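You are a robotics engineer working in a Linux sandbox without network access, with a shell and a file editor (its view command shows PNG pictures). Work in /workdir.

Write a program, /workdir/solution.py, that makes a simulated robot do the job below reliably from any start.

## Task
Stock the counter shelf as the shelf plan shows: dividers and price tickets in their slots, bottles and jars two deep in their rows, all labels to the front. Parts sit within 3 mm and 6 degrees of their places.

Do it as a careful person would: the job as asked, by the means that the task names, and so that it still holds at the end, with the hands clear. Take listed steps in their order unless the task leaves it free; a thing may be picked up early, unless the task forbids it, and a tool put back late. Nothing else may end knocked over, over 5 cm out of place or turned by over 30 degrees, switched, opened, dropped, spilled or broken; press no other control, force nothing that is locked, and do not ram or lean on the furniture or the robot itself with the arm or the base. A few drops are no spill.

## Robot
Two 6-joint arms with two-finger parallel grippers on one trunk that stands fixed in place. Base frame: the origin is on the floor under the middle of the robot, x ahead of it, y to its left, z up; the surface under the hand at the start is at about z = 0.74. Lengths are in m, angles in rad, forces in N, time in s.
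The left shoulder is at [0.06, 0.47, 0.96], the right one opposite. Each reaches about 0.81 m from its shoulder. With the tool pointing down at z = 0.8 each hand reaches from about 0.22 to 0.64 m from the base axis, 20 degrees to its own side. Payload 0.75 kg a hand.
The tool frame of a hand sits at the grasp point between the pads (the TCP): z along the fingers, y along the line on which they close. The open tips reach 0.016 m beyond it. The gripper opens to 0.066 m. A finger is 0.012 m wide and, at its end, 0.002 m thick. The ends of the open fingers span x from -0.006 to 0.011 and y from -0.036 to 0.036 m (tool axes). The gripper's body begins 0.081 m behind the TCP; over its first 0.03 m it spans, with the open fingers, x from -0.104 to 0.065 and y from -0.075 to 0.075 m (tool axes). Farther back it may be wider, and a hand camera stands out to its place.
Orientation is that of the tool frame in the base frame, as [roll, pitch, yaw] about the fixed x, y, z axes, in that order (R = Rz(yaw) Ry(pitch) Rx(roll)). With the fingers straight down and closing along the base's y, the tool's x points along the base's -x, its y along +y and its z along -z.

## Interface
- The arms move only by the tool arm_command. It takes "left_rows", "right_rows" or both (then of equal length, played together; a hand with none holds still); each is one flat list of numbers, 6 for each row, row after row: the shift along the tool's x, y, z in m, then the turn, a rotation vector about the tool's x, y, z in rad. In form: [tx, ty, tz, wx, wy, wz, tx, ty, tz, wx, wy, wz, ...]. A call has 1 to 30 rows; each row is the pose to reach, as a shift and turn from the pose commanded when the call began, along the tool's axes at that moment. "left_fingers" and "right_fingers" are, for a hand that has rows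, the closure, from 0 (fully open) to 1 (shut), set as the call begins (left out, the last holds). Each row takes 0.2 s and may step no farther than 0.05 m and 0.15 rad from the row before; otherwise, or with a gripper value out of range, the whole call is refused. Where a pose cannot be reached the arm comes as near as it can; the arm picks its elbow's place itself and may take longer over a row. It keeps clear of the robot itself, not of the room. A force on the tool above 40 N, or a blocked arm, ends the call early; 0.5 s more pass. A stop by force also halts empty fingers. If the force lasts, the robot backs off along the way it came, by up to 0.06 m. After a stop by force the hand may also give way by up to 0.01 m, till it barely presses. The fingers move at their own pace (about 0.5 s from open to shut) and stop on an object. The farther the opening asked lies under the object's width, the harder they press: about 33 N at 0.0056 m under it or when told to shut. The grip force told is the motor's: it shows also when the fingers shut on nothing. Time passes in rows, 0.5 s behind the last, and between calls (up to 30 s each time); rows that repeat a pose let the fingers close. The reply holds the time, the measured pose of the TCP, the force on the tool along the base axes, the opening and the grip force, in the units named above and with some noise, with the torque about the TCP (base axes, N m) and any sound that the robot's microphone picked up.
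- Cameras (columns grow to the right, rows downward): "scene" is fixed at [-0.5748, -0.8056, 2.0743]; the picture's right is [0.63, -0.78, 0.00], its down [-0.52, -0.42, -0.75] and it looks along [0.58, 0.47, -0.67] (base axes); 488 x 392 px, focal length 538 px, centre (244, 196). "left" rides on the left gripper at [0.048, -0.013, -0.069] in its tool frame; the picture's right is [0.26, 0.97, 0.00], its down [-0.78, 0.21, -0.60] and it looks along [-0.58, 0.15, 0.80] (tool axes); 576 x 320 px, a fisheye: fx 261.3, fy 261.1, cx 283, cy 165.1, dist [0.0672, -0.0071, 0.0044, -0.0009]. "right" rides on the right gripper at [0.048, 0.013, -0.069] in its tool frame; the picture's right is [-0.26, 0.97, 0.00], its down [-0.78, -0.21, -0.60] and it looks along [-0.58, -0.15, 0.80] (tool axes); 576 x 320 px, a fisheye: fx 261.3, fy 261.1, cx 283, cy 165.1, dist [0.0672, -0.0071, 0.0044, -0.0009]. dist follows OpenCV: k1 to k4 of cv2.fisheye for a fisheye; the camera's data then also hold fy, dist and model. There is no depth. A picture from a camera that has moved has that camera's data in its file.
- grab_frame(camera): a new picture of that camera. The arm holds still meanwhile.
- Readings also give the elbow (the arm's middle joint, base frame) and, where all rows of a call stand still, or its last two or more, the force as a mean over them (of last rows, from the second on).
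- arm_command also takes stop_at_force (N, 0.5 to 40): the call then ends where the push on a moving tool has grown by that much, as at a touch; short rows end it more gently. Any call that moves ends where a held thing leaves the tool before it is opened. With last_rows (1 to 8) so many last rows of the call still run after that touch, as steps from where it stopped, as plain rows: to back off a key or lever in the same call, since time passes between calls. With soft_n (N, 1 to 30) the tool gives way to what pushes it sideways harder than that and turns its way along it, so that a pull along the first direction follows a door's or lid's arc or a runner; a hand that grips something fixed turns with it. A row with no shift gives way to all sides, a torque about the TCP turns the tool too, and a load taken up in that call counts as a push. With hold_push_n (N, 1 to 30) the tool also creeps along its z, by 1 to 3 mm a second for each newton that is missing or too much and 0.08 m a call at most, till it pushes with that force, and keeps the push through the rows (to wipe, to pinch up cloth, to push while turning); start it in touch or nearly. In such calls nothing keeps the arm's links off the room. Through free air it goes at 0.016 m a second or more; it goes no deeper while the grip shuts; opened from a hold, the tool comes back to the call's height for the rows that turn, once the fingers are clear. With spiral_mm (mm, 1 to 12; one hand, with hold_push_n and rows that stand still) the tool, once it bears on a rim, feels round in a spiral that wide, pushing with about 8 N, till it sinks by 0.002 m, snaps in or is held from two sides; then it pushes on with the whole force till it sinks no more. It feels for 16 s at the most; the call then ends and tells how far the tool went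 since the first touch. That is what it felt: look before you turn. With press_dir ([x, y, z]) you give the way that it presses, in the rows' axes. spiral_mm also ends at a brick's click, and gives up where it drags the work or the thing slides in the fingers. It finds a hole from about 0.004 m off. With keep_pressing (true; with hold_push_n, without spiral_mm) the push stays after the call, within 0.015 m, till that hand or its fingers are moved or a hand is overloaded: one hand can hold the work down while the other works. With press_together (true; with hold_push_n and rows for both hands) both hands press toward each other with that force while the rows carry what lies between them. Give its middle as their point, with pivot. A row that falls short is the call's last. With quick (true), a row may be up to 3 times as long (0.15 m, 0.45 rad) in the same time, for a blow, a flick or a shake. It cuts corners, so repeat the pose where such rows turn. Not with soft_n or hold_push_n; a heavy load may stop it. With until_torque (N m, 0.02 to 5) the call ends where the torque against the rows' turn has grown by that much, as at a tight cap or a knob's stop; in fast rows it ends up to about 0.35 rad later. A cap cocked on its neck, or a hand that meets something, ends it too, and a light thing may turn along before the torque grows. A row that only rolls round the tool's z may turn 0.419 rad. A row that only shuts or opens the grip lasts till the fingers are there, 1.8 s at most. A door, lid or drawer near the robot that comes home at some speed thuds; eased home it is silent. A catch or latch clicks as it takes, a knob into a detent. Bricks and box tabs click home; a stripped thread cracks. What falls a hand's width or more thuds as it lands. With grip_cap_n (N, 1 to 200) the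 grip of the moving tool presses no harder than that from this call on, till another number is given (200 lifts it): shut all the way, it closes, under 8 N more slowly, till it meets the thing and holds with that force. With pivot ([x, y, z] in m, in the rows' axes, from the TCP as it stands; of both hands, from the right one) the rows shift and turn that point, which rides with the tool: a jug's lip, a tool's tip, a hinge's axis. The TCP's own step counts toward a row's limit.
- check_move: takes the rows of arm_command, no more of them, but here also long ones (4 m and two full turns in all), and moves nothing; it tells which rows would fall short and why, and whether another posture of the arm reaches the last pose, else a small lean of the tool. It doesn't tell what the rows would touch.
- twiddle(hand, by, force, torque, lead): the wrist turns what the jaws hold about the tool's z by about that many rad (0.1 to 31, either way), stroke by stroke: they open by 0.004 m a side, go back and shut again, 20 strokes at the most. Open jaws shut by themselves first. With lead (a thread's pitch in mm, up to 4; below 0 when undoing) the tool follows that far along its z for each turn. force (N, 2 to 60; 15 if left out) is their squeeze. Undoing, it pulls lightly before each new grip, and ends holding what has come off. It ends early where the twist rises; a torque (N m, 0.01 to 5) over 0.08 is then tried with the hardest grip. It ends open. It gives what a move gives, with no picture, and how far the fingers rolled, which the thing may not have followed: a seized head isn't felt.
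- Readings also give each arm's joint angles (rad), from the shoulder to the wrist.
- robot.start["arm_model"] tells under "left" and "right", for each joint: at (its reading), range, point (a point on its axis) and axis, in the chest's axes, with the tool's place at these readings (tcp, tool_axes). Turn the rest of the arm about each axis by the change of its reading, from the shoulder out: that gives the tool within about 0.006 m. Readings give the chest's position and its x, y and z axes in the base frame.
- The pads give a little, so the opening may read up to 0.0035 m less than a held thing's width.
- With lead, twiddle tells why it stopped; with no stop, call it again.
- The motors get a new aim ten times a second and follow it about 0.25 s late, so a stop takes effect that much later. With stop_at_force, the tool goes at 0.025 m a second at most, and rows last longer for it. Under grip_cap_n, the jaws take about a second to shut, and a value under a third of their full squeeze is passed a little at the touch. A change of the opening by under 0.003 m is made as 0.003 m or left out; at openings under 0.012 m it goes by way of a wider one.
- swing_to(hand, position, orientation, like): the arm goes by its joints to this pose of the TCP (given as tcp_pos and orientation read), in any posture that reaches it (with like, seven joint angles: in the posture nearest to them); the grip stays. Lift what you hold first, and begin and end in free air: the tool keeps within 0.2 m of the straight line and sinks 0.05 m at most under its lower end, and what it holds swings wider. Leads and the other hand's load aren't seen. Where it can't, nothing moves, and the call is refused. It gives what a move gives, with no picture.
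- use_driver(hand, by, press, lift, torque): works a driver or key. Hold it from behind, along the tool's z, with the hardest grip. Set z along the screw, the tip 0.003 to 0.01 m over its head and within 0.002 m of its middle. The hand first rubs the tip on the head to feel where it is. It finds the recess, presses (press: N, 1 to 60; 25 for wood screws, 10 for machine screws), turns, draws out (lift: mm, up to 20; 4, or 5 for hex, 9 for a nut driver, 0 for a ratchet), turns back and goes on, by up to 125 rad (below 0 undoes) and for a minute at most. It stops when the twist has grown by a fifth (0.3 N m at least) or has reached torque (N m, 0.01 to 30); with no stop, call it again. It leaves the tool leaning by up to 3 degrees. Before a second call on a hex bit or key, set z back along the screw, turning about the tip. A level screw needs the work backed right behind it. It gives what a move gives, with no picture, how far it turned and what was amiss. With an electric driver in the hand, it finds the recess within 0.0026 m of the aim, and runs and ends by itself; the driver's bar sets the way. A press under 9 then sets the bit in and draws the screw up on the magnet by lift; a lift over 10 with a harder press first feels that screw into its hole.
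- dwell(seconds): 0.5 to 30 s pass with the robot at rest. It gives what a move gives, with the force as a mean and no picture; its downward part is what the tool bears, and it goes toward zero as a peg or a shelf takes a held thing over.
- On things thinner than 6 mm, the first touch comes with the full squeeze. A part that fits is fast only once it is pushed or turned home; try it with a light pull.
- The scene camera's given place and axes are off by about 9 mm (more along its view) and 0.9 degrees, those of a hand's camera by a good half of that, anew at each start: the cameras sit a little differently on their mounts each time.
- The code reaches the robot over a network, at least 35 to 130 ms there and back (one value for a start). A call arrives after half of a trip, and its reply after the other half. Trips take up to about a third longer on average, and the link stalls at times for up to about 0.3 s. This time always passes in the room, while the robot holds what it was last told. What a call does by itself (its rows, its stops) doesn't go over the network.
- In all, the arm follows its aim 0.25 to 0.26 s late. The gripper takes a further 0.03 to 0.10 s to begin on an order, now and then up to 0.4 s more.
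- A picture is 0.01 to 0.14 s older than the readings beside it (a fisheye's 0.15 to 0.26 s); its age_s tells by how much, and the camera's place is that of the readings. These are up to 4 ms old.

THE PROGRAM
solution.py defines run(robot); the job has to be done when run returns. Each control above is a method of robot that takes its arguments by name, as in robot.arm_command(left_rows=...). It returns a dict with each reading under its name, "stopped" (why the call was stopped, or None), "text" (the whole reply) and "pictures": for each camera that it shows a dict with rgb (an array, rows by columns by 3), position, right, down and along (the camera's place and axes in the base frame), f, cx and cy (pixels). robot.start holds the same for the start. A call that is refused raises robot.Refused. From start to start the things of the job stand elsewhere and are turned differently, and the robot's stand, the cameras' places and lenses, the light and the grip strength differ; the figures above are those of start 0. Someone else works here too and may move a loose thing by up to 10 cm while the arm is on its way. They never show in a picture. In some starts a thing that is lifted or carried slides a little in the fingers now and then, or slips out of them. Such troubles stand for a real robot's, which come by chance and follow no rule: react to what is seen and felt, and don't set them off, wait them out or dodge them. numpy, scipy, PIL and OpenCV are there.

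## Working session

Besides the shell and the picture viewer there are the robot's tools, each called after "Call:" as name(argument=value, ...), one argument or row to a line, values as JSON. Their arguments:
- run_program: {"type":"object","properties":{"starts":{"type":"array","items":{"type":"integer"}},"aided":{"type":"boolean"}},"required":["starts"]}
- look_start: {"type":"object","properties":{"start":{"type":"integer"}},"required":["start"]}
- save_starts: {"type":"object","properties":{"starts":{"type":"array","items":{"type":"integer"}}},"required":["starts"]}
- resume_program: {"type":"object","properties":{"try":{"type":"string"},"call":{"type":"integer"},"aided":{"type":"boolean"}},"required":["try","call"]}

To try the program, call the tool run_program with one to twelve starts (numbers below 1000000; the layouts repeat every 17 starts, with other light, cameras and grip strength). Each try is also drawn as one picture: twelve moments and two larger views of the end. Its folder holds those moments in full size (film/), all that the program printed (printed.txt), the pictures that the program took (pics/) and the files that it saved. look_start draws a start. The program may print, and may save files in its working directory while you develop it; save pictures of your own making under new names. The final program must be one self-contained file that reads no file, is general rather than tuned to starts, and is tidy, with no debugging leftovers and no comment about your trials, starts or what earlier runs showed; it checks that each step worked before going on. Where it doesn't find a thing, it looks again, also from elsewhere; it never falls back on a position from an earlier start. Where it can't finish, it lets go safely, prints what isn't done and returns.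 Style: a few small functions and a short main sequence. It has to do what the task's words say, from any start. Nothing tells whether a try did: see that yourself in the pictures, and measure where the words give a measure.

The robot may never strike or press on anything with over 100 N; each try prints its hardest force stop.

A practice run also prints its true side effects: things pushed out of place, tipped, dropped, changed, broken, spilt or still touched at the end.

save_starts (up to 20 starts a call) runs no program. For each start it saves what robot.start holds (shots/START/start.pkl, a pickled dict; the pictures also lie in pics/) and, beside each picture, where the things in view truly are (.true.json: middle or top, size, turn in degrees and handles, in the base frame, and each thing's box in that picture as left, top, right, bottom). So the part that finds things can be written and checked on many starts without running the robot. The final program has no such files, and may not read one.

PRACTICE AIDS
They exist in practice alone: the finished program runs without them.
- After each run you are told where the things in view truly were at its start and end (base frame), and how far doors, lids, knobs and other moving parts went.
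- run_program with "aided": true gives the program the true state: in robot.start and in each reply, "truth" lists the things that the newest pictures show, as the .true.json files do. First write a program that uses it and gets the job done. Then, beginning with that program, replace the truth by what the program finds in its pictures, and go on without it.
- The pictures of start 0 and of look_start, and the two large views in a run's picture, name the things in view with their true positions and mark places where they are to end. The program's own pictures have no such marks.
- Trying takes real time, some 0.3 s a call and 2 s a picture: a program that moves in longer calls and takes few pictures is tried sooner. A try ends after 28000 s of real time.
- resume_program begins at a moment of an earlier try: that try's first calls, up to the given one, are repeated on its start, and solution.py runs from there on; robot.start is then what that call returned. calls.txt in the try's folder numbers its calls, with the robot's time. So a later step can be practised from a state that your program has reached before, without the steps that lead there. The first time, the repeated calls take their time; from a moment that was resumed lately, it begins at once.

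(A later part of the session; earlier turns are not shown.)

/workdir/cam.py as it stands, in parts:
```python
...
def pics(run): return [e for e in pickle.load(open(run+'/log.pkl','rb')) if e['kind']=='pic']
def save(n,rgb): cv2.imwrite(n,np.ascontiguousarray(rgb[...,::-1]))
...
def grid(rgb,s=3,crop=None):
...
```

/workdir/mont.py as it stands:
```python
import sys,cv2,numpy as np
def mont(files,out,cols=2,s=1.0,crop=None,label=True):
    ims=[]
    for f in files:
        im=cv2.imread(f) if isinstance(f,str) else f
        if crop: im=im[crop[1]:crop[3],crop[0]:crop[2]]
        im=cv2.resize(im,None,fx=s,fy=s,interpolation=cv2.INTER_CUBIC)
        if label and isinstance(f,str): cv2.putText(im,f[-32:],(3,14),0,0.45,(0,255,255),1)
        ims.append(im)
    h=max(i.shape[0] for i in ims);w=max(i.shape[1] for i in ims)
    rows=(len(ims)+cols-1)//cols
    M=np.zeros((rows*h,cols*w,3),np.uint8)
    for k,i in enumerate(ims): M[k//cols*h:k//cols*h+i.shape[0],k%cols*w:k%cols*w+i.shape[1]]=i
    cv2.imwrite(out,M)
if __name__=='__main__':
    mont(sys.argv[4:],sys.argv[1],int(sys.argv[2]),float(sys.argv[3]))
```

Call:
run_program(
  starts=[0,2,3,11],
)

```text
start 0: the program crashed; ended at 85 s after 67 calls; force stops 0; side effects: none; picture: runs/005_start0/film.png
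truly, at the start (base frame, m): shelf divider middle [0.411, 0.341, 0.778], turned 13.0 degrees; shelf divider middle [0.42, 0.304, 0.778], turned 13.0 degrees; shelf divider middle [0.429, 0.267, 0.778], turned 13.0 degrees; shelf divider middle [0.437, 0.23, 0.778], turned 13.0 degrees; herb price ticket middle [0.378, 0.078, 0.772], turned -98.0 degrees; cheese price ticket middle [0.366, -0.004, 0.772], turned -98.0 degrees; coriander price ticket middle [0.354, -0.087, 0.772], turned -98.0 degrees; tandoori price ticket middle [0.343, -0.169, 0.772], turned -98.0 degrees; coriander sauce bottle middle [0.619, 0.32, 0.842], turned -69.0 degrees; coriander sauce bottle middle [0.6, 0.247, 0.842], turned -114.0 degrees; coriander sauce bottle middle [0.692, 0.301, 0.842], turned -154.0 degrees; coriander sauce bottle middle [0.673, 0.228, 0.842], turned -84.0 degrees; herb dip jar middle [0.382, -0.296, 0.788], turned -136.0 degrees; tandoori dip jar middle [0.359, -0.377, 0.788], turned -91.0 degrees; cheese dip jar middle [0.464, -0.319, 0.788], turned -66.0 degrees; herb dip jar middle [0.441, -0.4, 0.788], turned -101.0 degrees
truly, at the end (base frame, m): shelf divider middle [0.411, 0.341, 0.778], turned 13.0 degrees; shelf divider middle [0.42, 0.304, 0.778], turned 13.0 degrees; shelf divider middle [0.429, 0.267, 0.778], turned 13.0 degrees; shelf divider middle [0.437, 0.23, 0.778], turned 13.0 degrees; herb price ticket middle [0.378, 0.078, 0.772], turned -98.0 degrees; cheese price ticket middle [0.366, -0.004, 0.772], turned -98.0 degrees; coriander price ticket middle [0.354, -0.087, 0.772], turned -98.0 degrees; tandoori price ticket middle [0.343, -0.169, 0.772], turned -98.0 degrees; coriander sauce bottle middle [0.619, 0.32, 0.842], turned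 -69.0 degrees; coriander sauce bottle middle [0.6, 0.247, 0.842], turned -114.0 degrees; coriander sauce bottle middle [0.692, 0.301, 0.842], turned -154.0 degrees; coriander sauce bottle middle [0.673, 0.228, 0.842], turned -84.0 degrees; herb dip jar middle [0.382, -0.296, 0.788], turned -136.0 degrees; tandoori dip jar middle [0.359, -0.377, 0.788], turned -91.0 degrees; cheese dip jar middle [0.464, -0.319, 0.788], turned -66.0 degrees; herb dip jar middle [0.441, -0.4, 0.788], turned -101.0 degrees
t [0.3278 0.0914 1.0055] [ -0.6103  -0.7131 -19.3239] [ 1.7013  1.1809 -0.104 ] [ 0.948  0.117  1.733  0.03   0.873 -0.002] 0.036
left [ 0.375  -0.0427  0.9569] [  0.4896   1.9781 -10.7252] [ 0.9767  0.8066 -0.1151] [ 1.07   0.679  0.974 -0.171  1.155  0.197] 0.016
left [0.3646 0.1051 0.9522] [ -4.0361   0.6115 -18.7702] [ 1.9773  1.5246 -0.138 ] [ 0.965  0.204  1.817 -0.307  0.716  0.937] 0.035
left [0.3165 0.1157 1.0054] [  0.8286   0.036  -16.0046] [1.5833 0.9349 0.2923] [ 1.026  0.021  1.862 -0.253  0.826  0.895] 0.032
swing 3.5 [-1.8536  0.2357 -8.    ] [0.9303 0.456  0.146 ]
left [ 0.4132 -0.0319  0.9445] [-3.4536  0.0357 -7.5398] [1.1929 0.5591 0.1386] [ 1.016  0.84   0.693 -0.169  1.367 -2.677] 0.015
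swing 2.299999999999997 [  1.1982  -0.1214 -13.6   ] [2.126  0.5405 0.6268]
left [0.2732 0.0863 0.9762] [-1.6018 -0.4214 -0.4424] [0.164  0.1829 0.1184] [ 1.398  0.086  2.053 -1.19   0.876 -0.899] 0.01
left [0.1981 0.0144 0.9844] [ 0.6628  2.3581 -6.318 ] [0.7948 0.3111 0.1039] [ 1.662  0.422  1.644 -1.155  1.368 -0.846] 0.011
swing 2.0 [-1.8708  0.925  -7.9   ] [1.046  0.6656 0.2943]
left [0.4337 0.0133 0.9308] [-5.1708 -0.675  -4.4931] [0.665  0.5414 0.2345] [ 0.946  0.798  0.794 -0.161  1.398 -2.653] 0.011
left [0.3755 0.0817 0.9651] [ -0.832    0.5015 -21.3426] [2.2251 1.2828 0.0946] [ 1.114  0.326  1.686 -0.784  0.909 -1.511] 0.043
Traceback (most recent call last):
  File "solution.py", line 104, in run
    t=A.r['time'];swing(A,up,qq);print('swing',A.r['time']-t,*A.err())
                  ~~~~~^^^^^^^^^
  File "solution.py", line 68, in swing
    r=A.robot.swing_to(hand=A.hand,position=[float(x) for x in T[:3,3]],orientation=[float(x) for x in Ro.from_matrix(T[:3,:3]).as_euler('xyz')],like=[float(x) for x in np.insert(q,2,0)])
                                                                                                                                                                         ~~~~~~~~~^^^^^^^
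IndexError: index 2 is out of bounds for axis 0 with size 1

start 2: the program crashed; ended at 219 s after 177 calls; force stops 0; side effects: none; picture: runs/005_start2/film.png
truly, at the start (base frame, m): shelf divider middle [0.362, 0.271, 0.778], turned -6.0 degrees; shelf divider middle [0.358, 0.233, 0.778], turned -6.0 degrees; shelf divider middle [0.354, 0.195, 0.778], turned -6.0 degrees; shelf divider middle [0.35, 0.158, 0.778], turned -6.0 degrees; herb price ticket middle [0.359, -0.047, 0.772], turned -90.0 degrees; cheese price ticket middle [0.359, -0.13, 0.772], turned -90.0 degrees; coriander price ticket middle [0.358, -0.213, 0.772], turned -90.0 degrees; tandoori price ticket middle [0.358, -0.296, 0.772], turned -90.0 degrees; coriander sauce bottle middle [0.614, 0.132, 0.842], turned -22.0 degrees; coriander sauce bottle middle [0.656, 0.068, 0.842], turned -67.0 degrees; coriander sauce bottle middle [0.678, 0.173, 0.842], turned -107.0 degrees; coriander sauce bottle middle [0.72, 0.11, 0.842], turned -37.0 degrees; herb dip jar middle [0.405, -0.483, 0.788], turned -104.0 degrees; tandoori dip jar middle [0.427, -0.563, 0.788], turned -59.0 degrees; cheese dip jar middle [0.487, -0.46, 0.788], turned -34.0 degrees; herb dip jar middle [0.509, -0.541, 0.788], turned -69.0 degrees
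truly, at the end (base frame, m): shelf divider middle [0.362, 0.271, 0.778], turned -6.0 degrees; shelf divider middle [0.358, 0.233, 0.778], turned -6.0 degrees; shelf divider middle [0.354, 0.195, 0.778], turned -6.0 degrees; shelf divider middle [0.35, 0.158, 0.778], turned -6.0 degrees; herb price ticket middle [0.359, -0.047, 0.772], turned -90.0 degrees; cheese price ticket middle [0.359, -0.13, 0.772], turned -90.0 degrees; coriander price ticket middle [0.358, -0.213, 0.772], turned -90.0 degrees; tandoori price ticket middle [0.358, -0.296, 0.772], turned -90.0 degrees; coriander sauce bottle middle [0.614, 0.132, 0.842], turned -22.0 degrees; coriander sauce bottle middle [0.656, 0.068, 0.842], turned -67.0 degrees; coriander sauce bottle middle [0.678, 0.173, 0.842], turned -107.0 degrees; coriander sauce bottle middle [0.72, 0.11, 0.842], turned -37.0 degrees; herb dip jar middle [0.405, -0.483, 0.788], turned -104.0 degrees; tandoori dip jar middle [0.427, -0.563, 0.788], turned -59.0 degrees; cheese dip jar middle [0.487, -0.46, 0.788], turned -34.0 degrees; herb dip jar middle [0.509, -0.541, 0.788], turned -69.0 degrees
.4127 -0.026   0.9663] [-2.0162 -2.1215 -6.7029] [-0.8423  0.606   0.1204] [ 1.079  0.663  1.005 -0.541  1.36  -1.852] 0.015
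right [ 0.4528 -0.107   0.9616] [ -1.7519   1.7074 -24.4075] [-1.6126  1.7498 -0.019 ] [ 0.747  0.466  1.347  0.01   1.045 -2.923] 0.044
swing 2.0 [  1.0721  -0.4215 -11.3   ] [-1.9452  0.7064 -0.7271]
right [ 0.3209 -0.1508  0.9157] [-0.3279  0.8785  0.7111] [ 0.1026  0.2262 -0.1291] [ 1.152  0.058  2.309 -1.497  0.571 -0.942] 0.012
swing 1.9000000000000057 [ -2.6198  -0.6581 -15.2   ] [-1.8964  1.4577 -0.1824]
right [ 0.3684 -0.2392  0.9487] [-2.4198  0.1419 -1.5206] [-0.2097  0.2548 -0.3407] [ 0.744 -0.093  2.149 -0.309  0.663 -2.848] 0.014
right [ 0.3565 -0.2839  0.9748] [ -2.3446   1.0138 -12.0177] [-1.0391  1.6048 -0.2979] [ 0.712 -0.281  2.339 -0.496  0.56  -2.761] 0.029
swing 4.899999999999977 [-2.9874 -1.0443 -4.4   ] [-0.538   0.4938  0.0617]
right [ 0.4365 -0.2557  0.8862] [-2.7874  0.2557 -0.7373] [-0.2986  0.1674  0.1012] [0.492 0.209 1.946 0.099 0.682 2.8  ] 0.011
swing 4.800000000000011 [-1.7939 -3.2283 -5.1   ] [-0.4764  0.8312 -0.4969]
right [ 0.4302 -0.2124  0.9303] [-2.1939 -0.1283 -0.0133] [-0.3292  0.3239  0.0519] [ 0.611  0.168  1.845  0.     0.777 -2.641] 0.008
right [ 0.3693 -0.2544  0.9635] [  1.1088   0.273  -10.5391] [-0.8716  1.1552 -0.2668] [ 0.852 -0.12   2.246 -0.834  0.67  -1.871] 0.031
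Traceback (most recent call last):
  File "solution.py", line 104, in run
    t=A.r['time'];swing(A,up,qq);print('swing',A.r['time']-t,*A.err())
                  ~~~~~^^^^^^^^^
  File "solution.py", line 68, in swing
    r=A.robot.swing_to(hand=A.hand,position=[float(x) for x in T[:3,3]],orientation=[float(x) for x in Ro.from_matrix(T[:3,:3]).as_euler('xyz')],like=[float(x) for x in np.insert(q,2,0)])
                                                                                                                                                                         ~~~~~~~~~^^^^^^^
IndexError: index 2 is out of bounds for axis 0 with size 1

start 3: the program ran to its end; ended at 240 s after 186 calls; force stops 0; side effects: none; picture: runs/005_start3/film.png
truly, at the start (base frame, m): shelf divider middle [0.418, 0.458, 0.778], turned 0.0 degrees; shelf divider middle [0.417, 0.42, 0.778], turned 0.0 degrees; shelf divider middle [0.417, 0.382, 0.778], turned 0.0 degrees; shelf divider middle [0.417, 0.344, 0.778], turned 0.0 degrees; herb price ticket middle [0.308, 0.169, 0.772], turned -75.0 degrees; cheese price ticket middle [0.329, 0.088, 0.772], turned -75.0 degrees; coriander price ticket middle [0.35, 0.008, 0.772], turned -75.0 degrees; tandoori price ticket middle [0.371, -0.072, 0.772], turned -75.0 degrees; coriander sauce bottle middle [0.565, 0.456, 0.842], turned -63.0 degrees; coriander sauce bottle middle [0.555, 0.381, 0.842], turned -108.0 degrees; coriander sauce bottle middle [0.64, 0.446, 0.842], turned -148.0 degrees; coriander sauce bottle middle [0.63, 0.371, 0.842], turned -78.0 degrees; herb dip jar middle [0.407, -0.211, 0.788], turned -139.0 degrees; tandoori dip jar middle [0.379, -0.29, 0.788], turned -94.0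 degrees; cheese dip jar middle [0.487, -0.238, 0.788], turned -69.0 degrees; herb dip jar middle [0.459, -0.318, 0.788], turned -104.0 degrees
truly, at the end (base frame, m): shelf divider middle [0.418, 0.458, 0.778], turned 0.0 degrees; shelf divider middle [0.417, 0.42, 0.778], turned 0.0 degrees; shelf divider middle [0.417, 0.382, 0.778], turned 0.0 degrees; shelf divider middle [0.417, 0.344, 0.778], turned 0.0 degrees; herb price ticket middle [0.308, 0.169, 0.772], turned -75.0 degrees; cheese price ticket middle [0.329, 0.088, 0.772], turned -75.0 degrees; coriander price ticket middle [0.35, 0.008, 0.772], turned -75.0 degrees; tandoori price ticket middle [0.371, -0.072, 0.772], turned -75.0 degrees; coriander sauce bottle middle [0.565, 0.456, 0.842], turned -63.0 degrees; coriander sauce bottle middle [0.555, 0.381, 0.842], turned -108.0 degrees; coriander sauce bottle middle [0.64, 0.446, 0.842], turned -148.0 degrees; coriander sauce bottle middle [0.63, 0.371, 0.842], turned -78.0 degrees; herb dip jar middle [0.407, -0.211, 0.788], turned -139.0 degrees; tandoori dip jar middle [0.379, -0.29, 0.788], turned -94.0 degrees; cheese dip jar middle [0.487, -0.238, 0.788], turned -69.0 degrees; herb dip jar middle [0.459, -0.318, 0.788], turned -104.0 degrees
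.8976] [-2.7262 -0.6334 -5.9402] [-0.7155  0.4992 -0.1695] [ 0.946  0.55   1.503 -0.326  0.433 -2.775] 0.009
swing 1.9000000000000057 [  2.0584  -0.0677 -26.    ] [-2.3325  1.0864 -0.663 ]
right [0.3523 0.0503 0.9475] [-1.8416 -1.2677 -7.0411] [-0.7474  0.4407  0.0261] [ 1.168  0.436  1.723 -1.674  0.325 -1.346] 0.007
right [0.4373 0.0239 0.9121] [-2.9834 -2.6753 -8.4099] [-0.8216  0.6533  0.0368] [ 1.009  0.611  1.356 -0.527  0.583 -2.049] 0.015
right [0.3782 0.0512 0.9737] [ 0.188  -2.0606 -8.5732] [-0.6118  0.8204  0.0616] [ 1.241  0.864  0.703 -0.74   1.436 -2.039] 0.027
right [0.2948 0.1185 0.9742] [ -1.0255  -0.9144 -11.3501] [-1.171   0.7227 -0.0875] [ 1.457  0.909  0.757 -1.025  1.326 -1.562] 0.013
right [0.3355 0.018  0.95  ] [ -0.0316  -0.5009 -26.6706] [-2.6426  0.7879  0.1934] [ 1.318  0.579  1.438 -1.021  1.018 -0.981] 0.049
right [ 0.3598 -0.0187  0.9173] [ -1.9891  -0.5981 -22.7249] [-2.2151  0.893   0.0403] [ 1.115  0.389  1.927 -1.766  0.361 -0.988] 0.045
right [ 0.3509 -0.0594  0.9553] [ -1.3842  -4.7068 -24.8633] [-3.0504  1.2825  0.0716] [ 1.222  0.337  1.812 -1.096  0.845 -0.995] 0.041
swing 3.6999999999999886 [-1.777  -0.1049 -8.6   ] [-0.8739  0.3989  0.3948]
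right [ 0.4802 -0.0143  0.8916] [-0.077  -0.0049 -3.3831] [-0.3596  0.2785  0.0212] [0.813 0.904 0.721 0.04  1.276 2.831] 0.007
swing 4.199999999999989 [  0.477    0.0553 -22.5   ] [-2.1035  1.1923 -0.6158]
right [ 0.3767 -0.0298  0.9668] [-3.723  -3.2447 -6.9045] [-0.743   0.6182 -0.3954] [ 1.103  0.337  1.607 -0.653  0.75  -1.695] 0.015
right [0.3662 0.1404 0.9147] [  0.8191  -5.3453 -12.0714] [-0.9307  0.6823 -0.2898] [ 1.227  0.801  1.119 -0.892  0.574 -2.466] 0.024
right [0.3409 0.0016 0.9306] [ -0.9579  -2.1762 -24.6369] [-2.8385  0.7436 -0.0116] [ 1.302  0.557  1.553 -1.094  0.956 -1.66 ] 0.047
right [0.4361 0.028  0.8976] [-2.6356 -2.3213 -9.2441] [-1.1439  0.4226  0.3677] [ 1.084  0.792  1.047 -0.628  0.998 -1.468] 0.015
right [ 0.2902 -0.0194  0.9564] [  0.7544  -0.2083 -21.3732] [-1.9085  0.7168 -0.0957] [ 1.412  0.422  1.719 -1.168  1.023 -1.436] 0.043
swing 1.8000000000000114 [-2.6418 -0.8731 -8.6   ] [-1.0191  0.4151 -0.1438]
right [0.428  0.0237 0.9268] [-1.4418 -1.2731 -3.0529] [-0.5524  0.3073 -0.1415] [ 0.984  0.707  1.012 -0.192  1.033 -2.838] 0.005
swing 1.9000000000000057 [  0.521    0.1658 -20.2   ] [-2.4326  0.6389 -0.2211]
right [ 0.3122 -0.0339  0.945 ] [-0.679  -0.3342 -2.2061] [-0.2102  0.1134 -0.0134] [ 1.363  0.401  1.716 -1.138  1.035 -1.169] 0.003

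start 11: the program ran to its end; ended at 234 s after 180 calls; force stops 0; side effects: none; picture: runs/005_start11/film.png
truly, at the start (base frame, m): shelf divider middle [0.54, 0.442, 0.778], turned -1.0 degrees; shelf divider middle [0.54, 0.404, 0.778], turned -1.0 degrees; shelf divider middle [0.539, 0.366, 0.778], turned -1.0 degrees; shelf divider middle [0.539, 0.328, 0.778], turned -1.0 degrees; herb price ticket middle [0.466, 0.182, 0.772], turned -92.0 degrees; cheese price ticket middle [0.463, 0.099, 0.772], turned -92.0 degrees; coriander price ticket middle [0.459, 0.016, 0.772], turned -92.0 degrees; tandoori price ticket middle [0.456, -0.066, 0.772], turned -92.0 degrees; coriander sauce bottle middle [0.711, 0.402, 0.842], turned -76.0 degrees; coriander sauce bottle middle [0.684, 0.331, 0.842], turned -121.0 degrees; coriander sauce bottle middle [0.782, 0.375, 0.842], turned -161.0 degrees; coriander sauce bottle middle [0.755, 0.304, 0.842], turned -91.0 degrees; herb dip jar middle [0.497, -0.272, 0.788], turned -136.0 degrees; tandoori dip jar middle [0.474, -0.353, 0.788], turned -91.0 degrees; cheese dip jar middle [0.578, -0.296, 0.788], turned -66.0 degrees; herb dip jar middle [0.555, -0.377, 0.788], turned -101.0 degrees
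truly, at the end (base frame, m): shelf divider middle [0.54, 0.442, 0.778], turned -1.0 degrees; shelf divider middle [0.54, 0.404, 0.778], turned -1.0 degrees; shelf divider middle [0.539, 0.366, 0.778], turned -1.0 degrees; shelf divider middle [0.539, 0.328, 0.778], turned -1.0 degrees; herb price ticket middle [0.466, 0.182, 0.772], turned -92.0 degrees; cheese price ticket middle [0.463, 0.099, 0.772], turned -92.0 degrees; coriander price ticket middle [0.459, 0.016, 0.772], turned -92.0 degrees; tandoori price ticket middle [0.456, -0.066, 0.772], turned -92.0 degrees; coriander sauce bottle middle [0.711, 0.402, 0.842], turned -76.0 degrees; coriander sauce bottle middle [0.684, 0.331, 0.842], turned -121.0 degrees; coriander sauce bottle middle [0.782, 0.375, 0.842], turned -161.0 degrees; coriander sauce bottle middle [0.755, 0.304, 0.842], turned -91.0 degrees; herb dip jar middle [0.497, -0.272, 0.788], turned -136.0 degrees; tandoori dip jar middle [0.474, -0.353, 0.788], turned -91.0 degrees; cheese dip jar middle [0.578, -0.296, 0.788], turned -66.0 degrees; herb dip jar middle [0.555, -0.377, 0.788], turned -101.0 degrees
0756 -0.0261] [ 0.766  0.824  0.906  0.052  0.853 -2.922] 0.019
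right [ 0.4548 -0.0263  0.9559] [ -0.3098  -0.7712 -28.1132] [-2.073   1.6735 -0.1511] [ 0.956  0.51   1.457 -0.625  0.618 -2.037] 0.048
right [ 0.4458 -0.1326  0.9738] [ -1.0776   1.2454 -18.9047] [-1.7075  1.4533  0.1361] [ 0.899  0.25   1.801 -0.864  0.637 -1.602] 0.038
right [0.4947 0.0461 0.9027] [-0.9182 -2.8197 -9.5602] [-0.8887  0.614  -0.072 ] [ 0.946  0.965  0.667 -0.304  1.045 -2.079] 0.016
swing 4.5 [  1.2066   1.7492 -27.8   ] [-2.2427  1.6637  0.3837]
right [ 0.5307 -0.0801  0.9507] [-3.4934 -2.7508 -9.4981] [-1.1265  0.9537 -0.0313] [ 0.724  0.66   1.033  3.032 -1.049 -0.124] 3.14
swing 2.0 [ 0.3171  0.5012 -4.3   ] [-0.2436  0.8271  0.0527]
right [0.3687 0.0246 0.9514] [-1.6829 -0.0988 -5.5288] [-0.4582  0.6232 -0.2892] [ 1.311  0.672  1.306  1.944 -1.154  1.768] 0.01
right [0.4173 0.05   0.9409] [-2.9881 -2.5314 -8.7968] [-0.6935  0.295  -0.1053] [ 1.173  0.689  1.218  2.166 -0.864  0.993] 0.023
right [ 0.415  -0.1001  0.9531] [ -1.7967  -1.1691 -21.209 ] [-2.1225  1.1798  0.0913] [ 1.098  0.41   1.712  2.028 -0.962  2.028] 0.038
right [ 0.3972 -0.0078  0.9729] [ 0.5668 -3.0234 -7.3546] [-0.6454  0.3801 -0.2373] [ 1.215  0.656  1.169  2.182 -1.281  1.347] 0.016
swing 4.099999999999994 [-1.6899  1.0163 -9.5   ] [-0.2976  0.8004  0.0088]
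right [ 0.5662 -0.1062  0.885 ] [-3.1899 -1.5837 -6.8355] [-0.8593  0.7783  0.0503] [ 0.637  0.922  0.721 -0.04   1.267 -2.649] 0.009
swing 4.699999999999989 [  0.8769  -0.36   -31.    ] [-2.1283  2.271   0.3787]
right [ 0.5609 -0.0653  0.9226] [-3.8231 -2.26   -9.7902] [-0.8952  1.181   0.1007] [0.649 0.796 0.89  0.115 1.016 2.702] 0.016
swing 4.700000000000017 [  0.4593   0.7334 -26.    ] [-1.511   2.3412  0.1189]
right [ 0.5625 -0.1348  0.8878] [-4.1407 -2.1666 -8.3703] [-0.7418  0.9945  0.0607] [ 0.579  0.593  1.429  0.054  0.52  -2.8  ] 0.012
right [ 0.5014 -0.1075  0.9099] [ -0.7445  -2.8264 -25.4127] [-1.7208  1.9362 -0.1518] [ 0.771  0.501  1.602 -0.56   0.489 -2.351] 0.046
right [ 0.5421 -0.0827  0.9022] [-2.7223 -0.8422 -8.2123] [-0.932   0.5847  0.4849] [ 0.794  0.942  0.663 -0.374  1.367 -2.194] 0.024
right [0.4376 0.0083 0.9122] [ -1.4398  -3.9138 -29.2937] [-2.4696  1.5799 -0.4186] [ 1.061  0.635  1.457 -1.016  0.611 -2.096] 0.048
swing 4.399999999999977 [-2.1003 -0.0469 -8.6   ] [-1.0375  0.7601  0.3757]
right [ 0.5302 -0.0381  0.9073] [-2.6003 -1.7469 -9.74  ] [-1.2202  1.2444 -0.076 ] [0.717 0.941 0.63  0.086 1.278 2.648] 0.017
```

```bash
cd /workdir; ls -lt runs; 
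```

```text
total 28
drwxr-xr-x 4 agent agent 4096 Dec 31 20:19 005_start3
drwxr-xr-x 4 agent agent 4096 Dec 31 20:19 005_start11
drwxr-xr-x 4 agent agent 4096 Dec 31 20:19 005_start2
drwxr-xr-x 4 agent agent 4096 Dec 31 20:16 005_start0
drwxr-xr-x 4 agent agent 4096 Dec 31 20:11 004_start0
drwxr-xr-x 4 agent agent 4096 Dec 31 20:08 003_start0
drwxr-xr-x 3 agent agent 4096 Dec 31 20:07 002_start1
```

```bash
cd /workdir; python3 - <<'E'
import sys;sys.path.insert(0,'/workdir')
from cam import *
P=[e for e in pics('/workdir/runs/005_start3') if e['tag']=='fingers']
g=lambda im:(255*(im/255.)**.55).astype(np.uint8)
print([(e['hand'],e['open']) for e in P])
save('/workdir/tmp/a.png',np.vstack([grid(g(P[i]['pic']['rgb']),3,(0,60,576,320)) for i in (3,5)]))
E
```

```text
[('left', 0.0), ('left', 0.0331), ('left', 0.0661), ('right', 0.0), ('right', 0.0331), ('right', 0.0661)]
```

View /workdir/tmp/a.png

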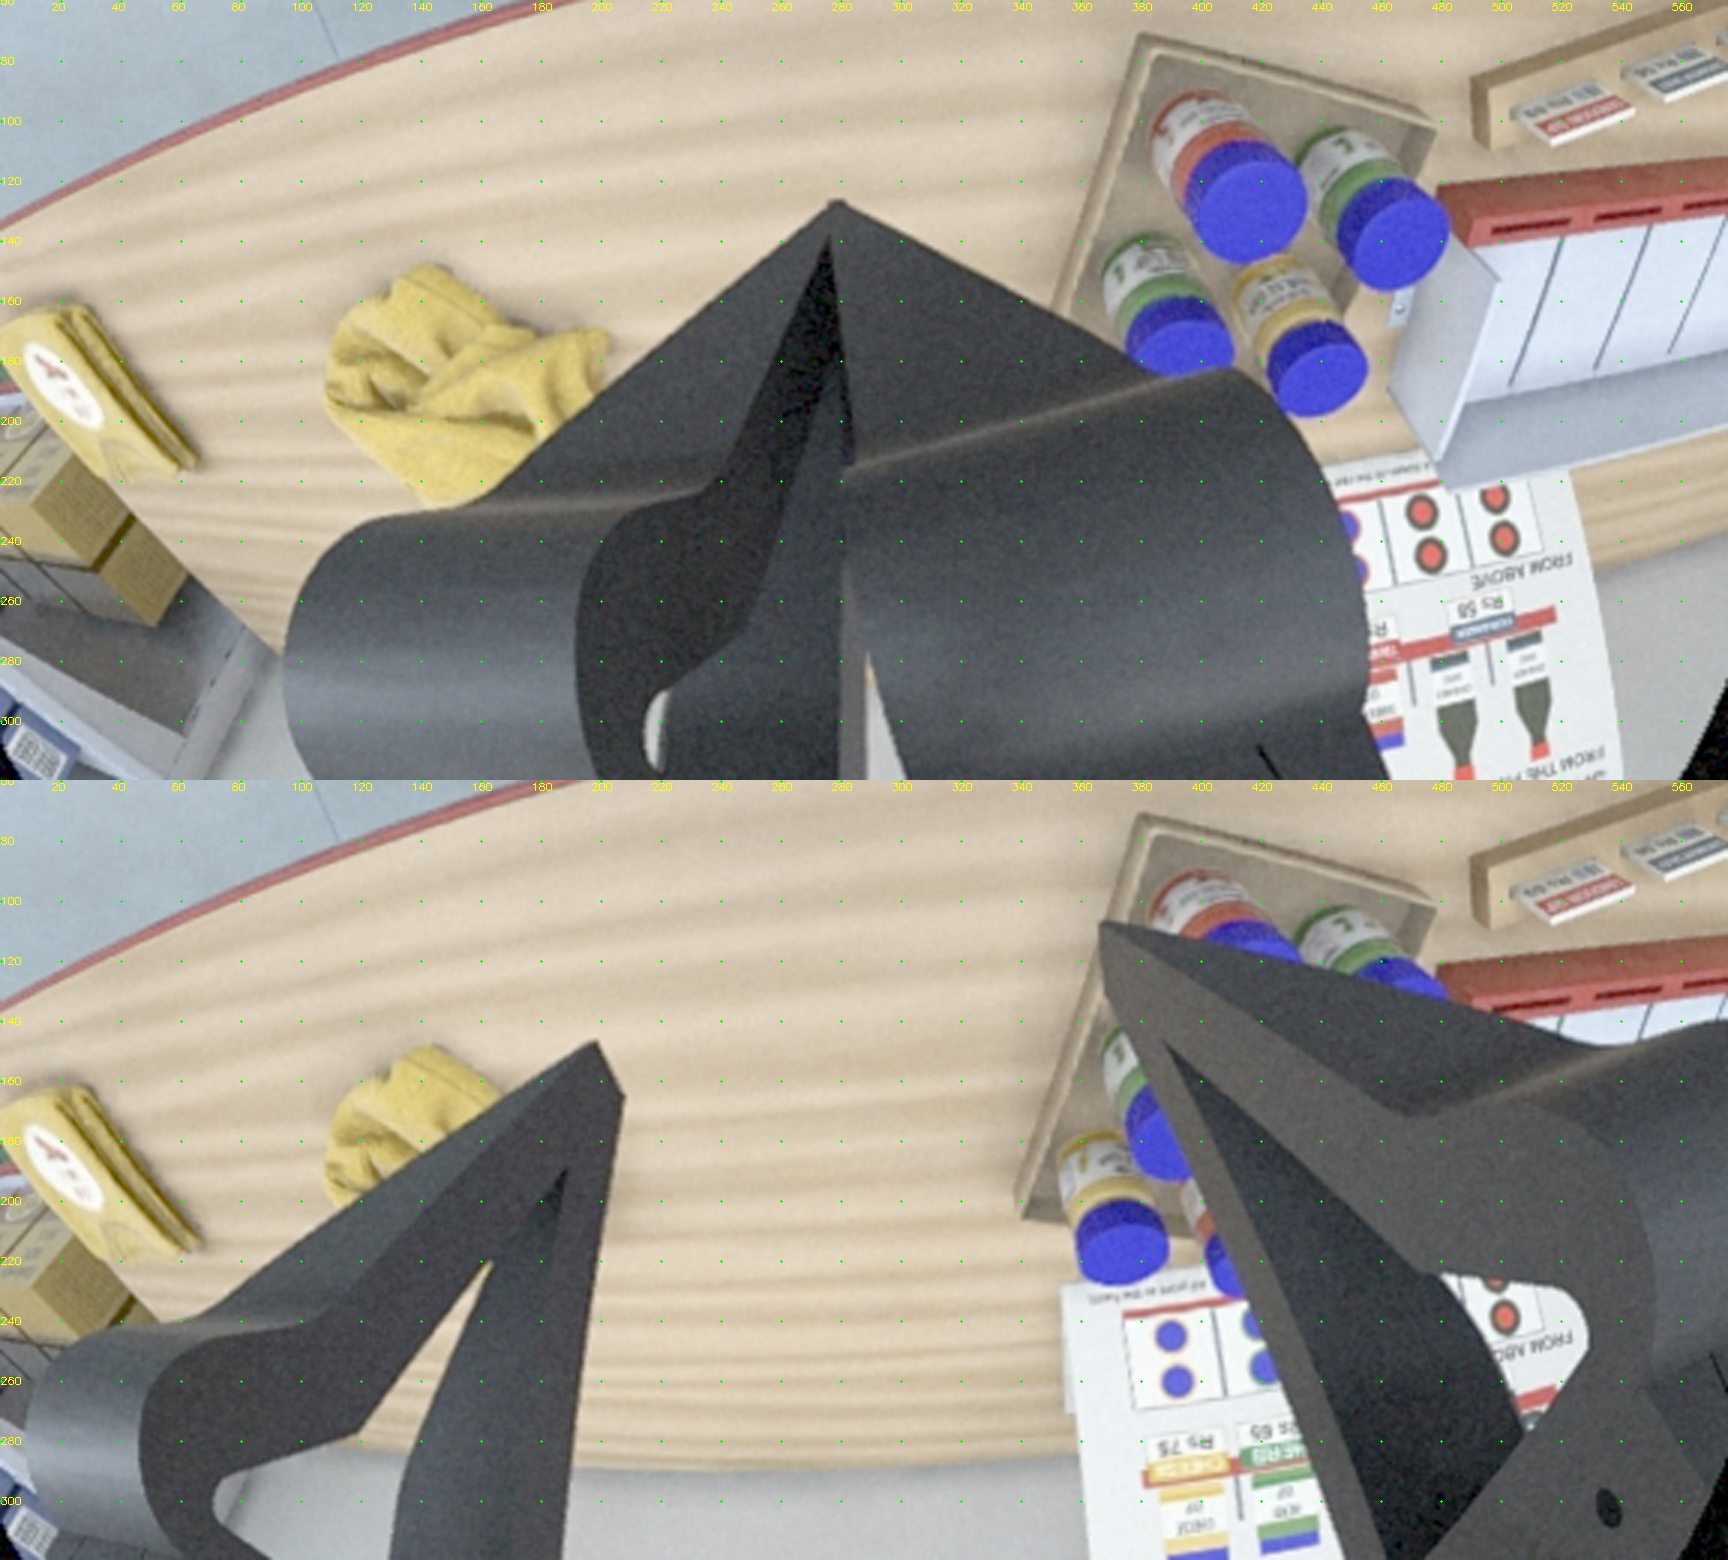

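```bash
cd /workdir; python3 - <<'E'
import sys;sys.path.insert(0,'/workdir')
from cam import *
from mont import mont
P=pics('/workdir/runs/004_start0')
ims=[grid(P[13]['pic']['rgb'],8,c) for c in[(90,0,190,60),(210,0,310,60),(240,100,340,160),(330,0,430,60)]]+[grid(P[4]['pic']['rgb'],8,c) for c in[(330,15,430,75),(400,15,500,75)]]
mont([(255*(i[...,::-1]/255.)**.7).astype(np.uint8) for i in ims],'/workdir/tmp/a.png',2,1)
P=[e for e in pics('/workdir/runs/005_start11') if e['tag']=='cal']
mont([e['pic']['rgb'][...,::-1] for e in P[14:30]],'/workdir/tmp/b.png',4,.75)
E
```

```text
(no output)
```

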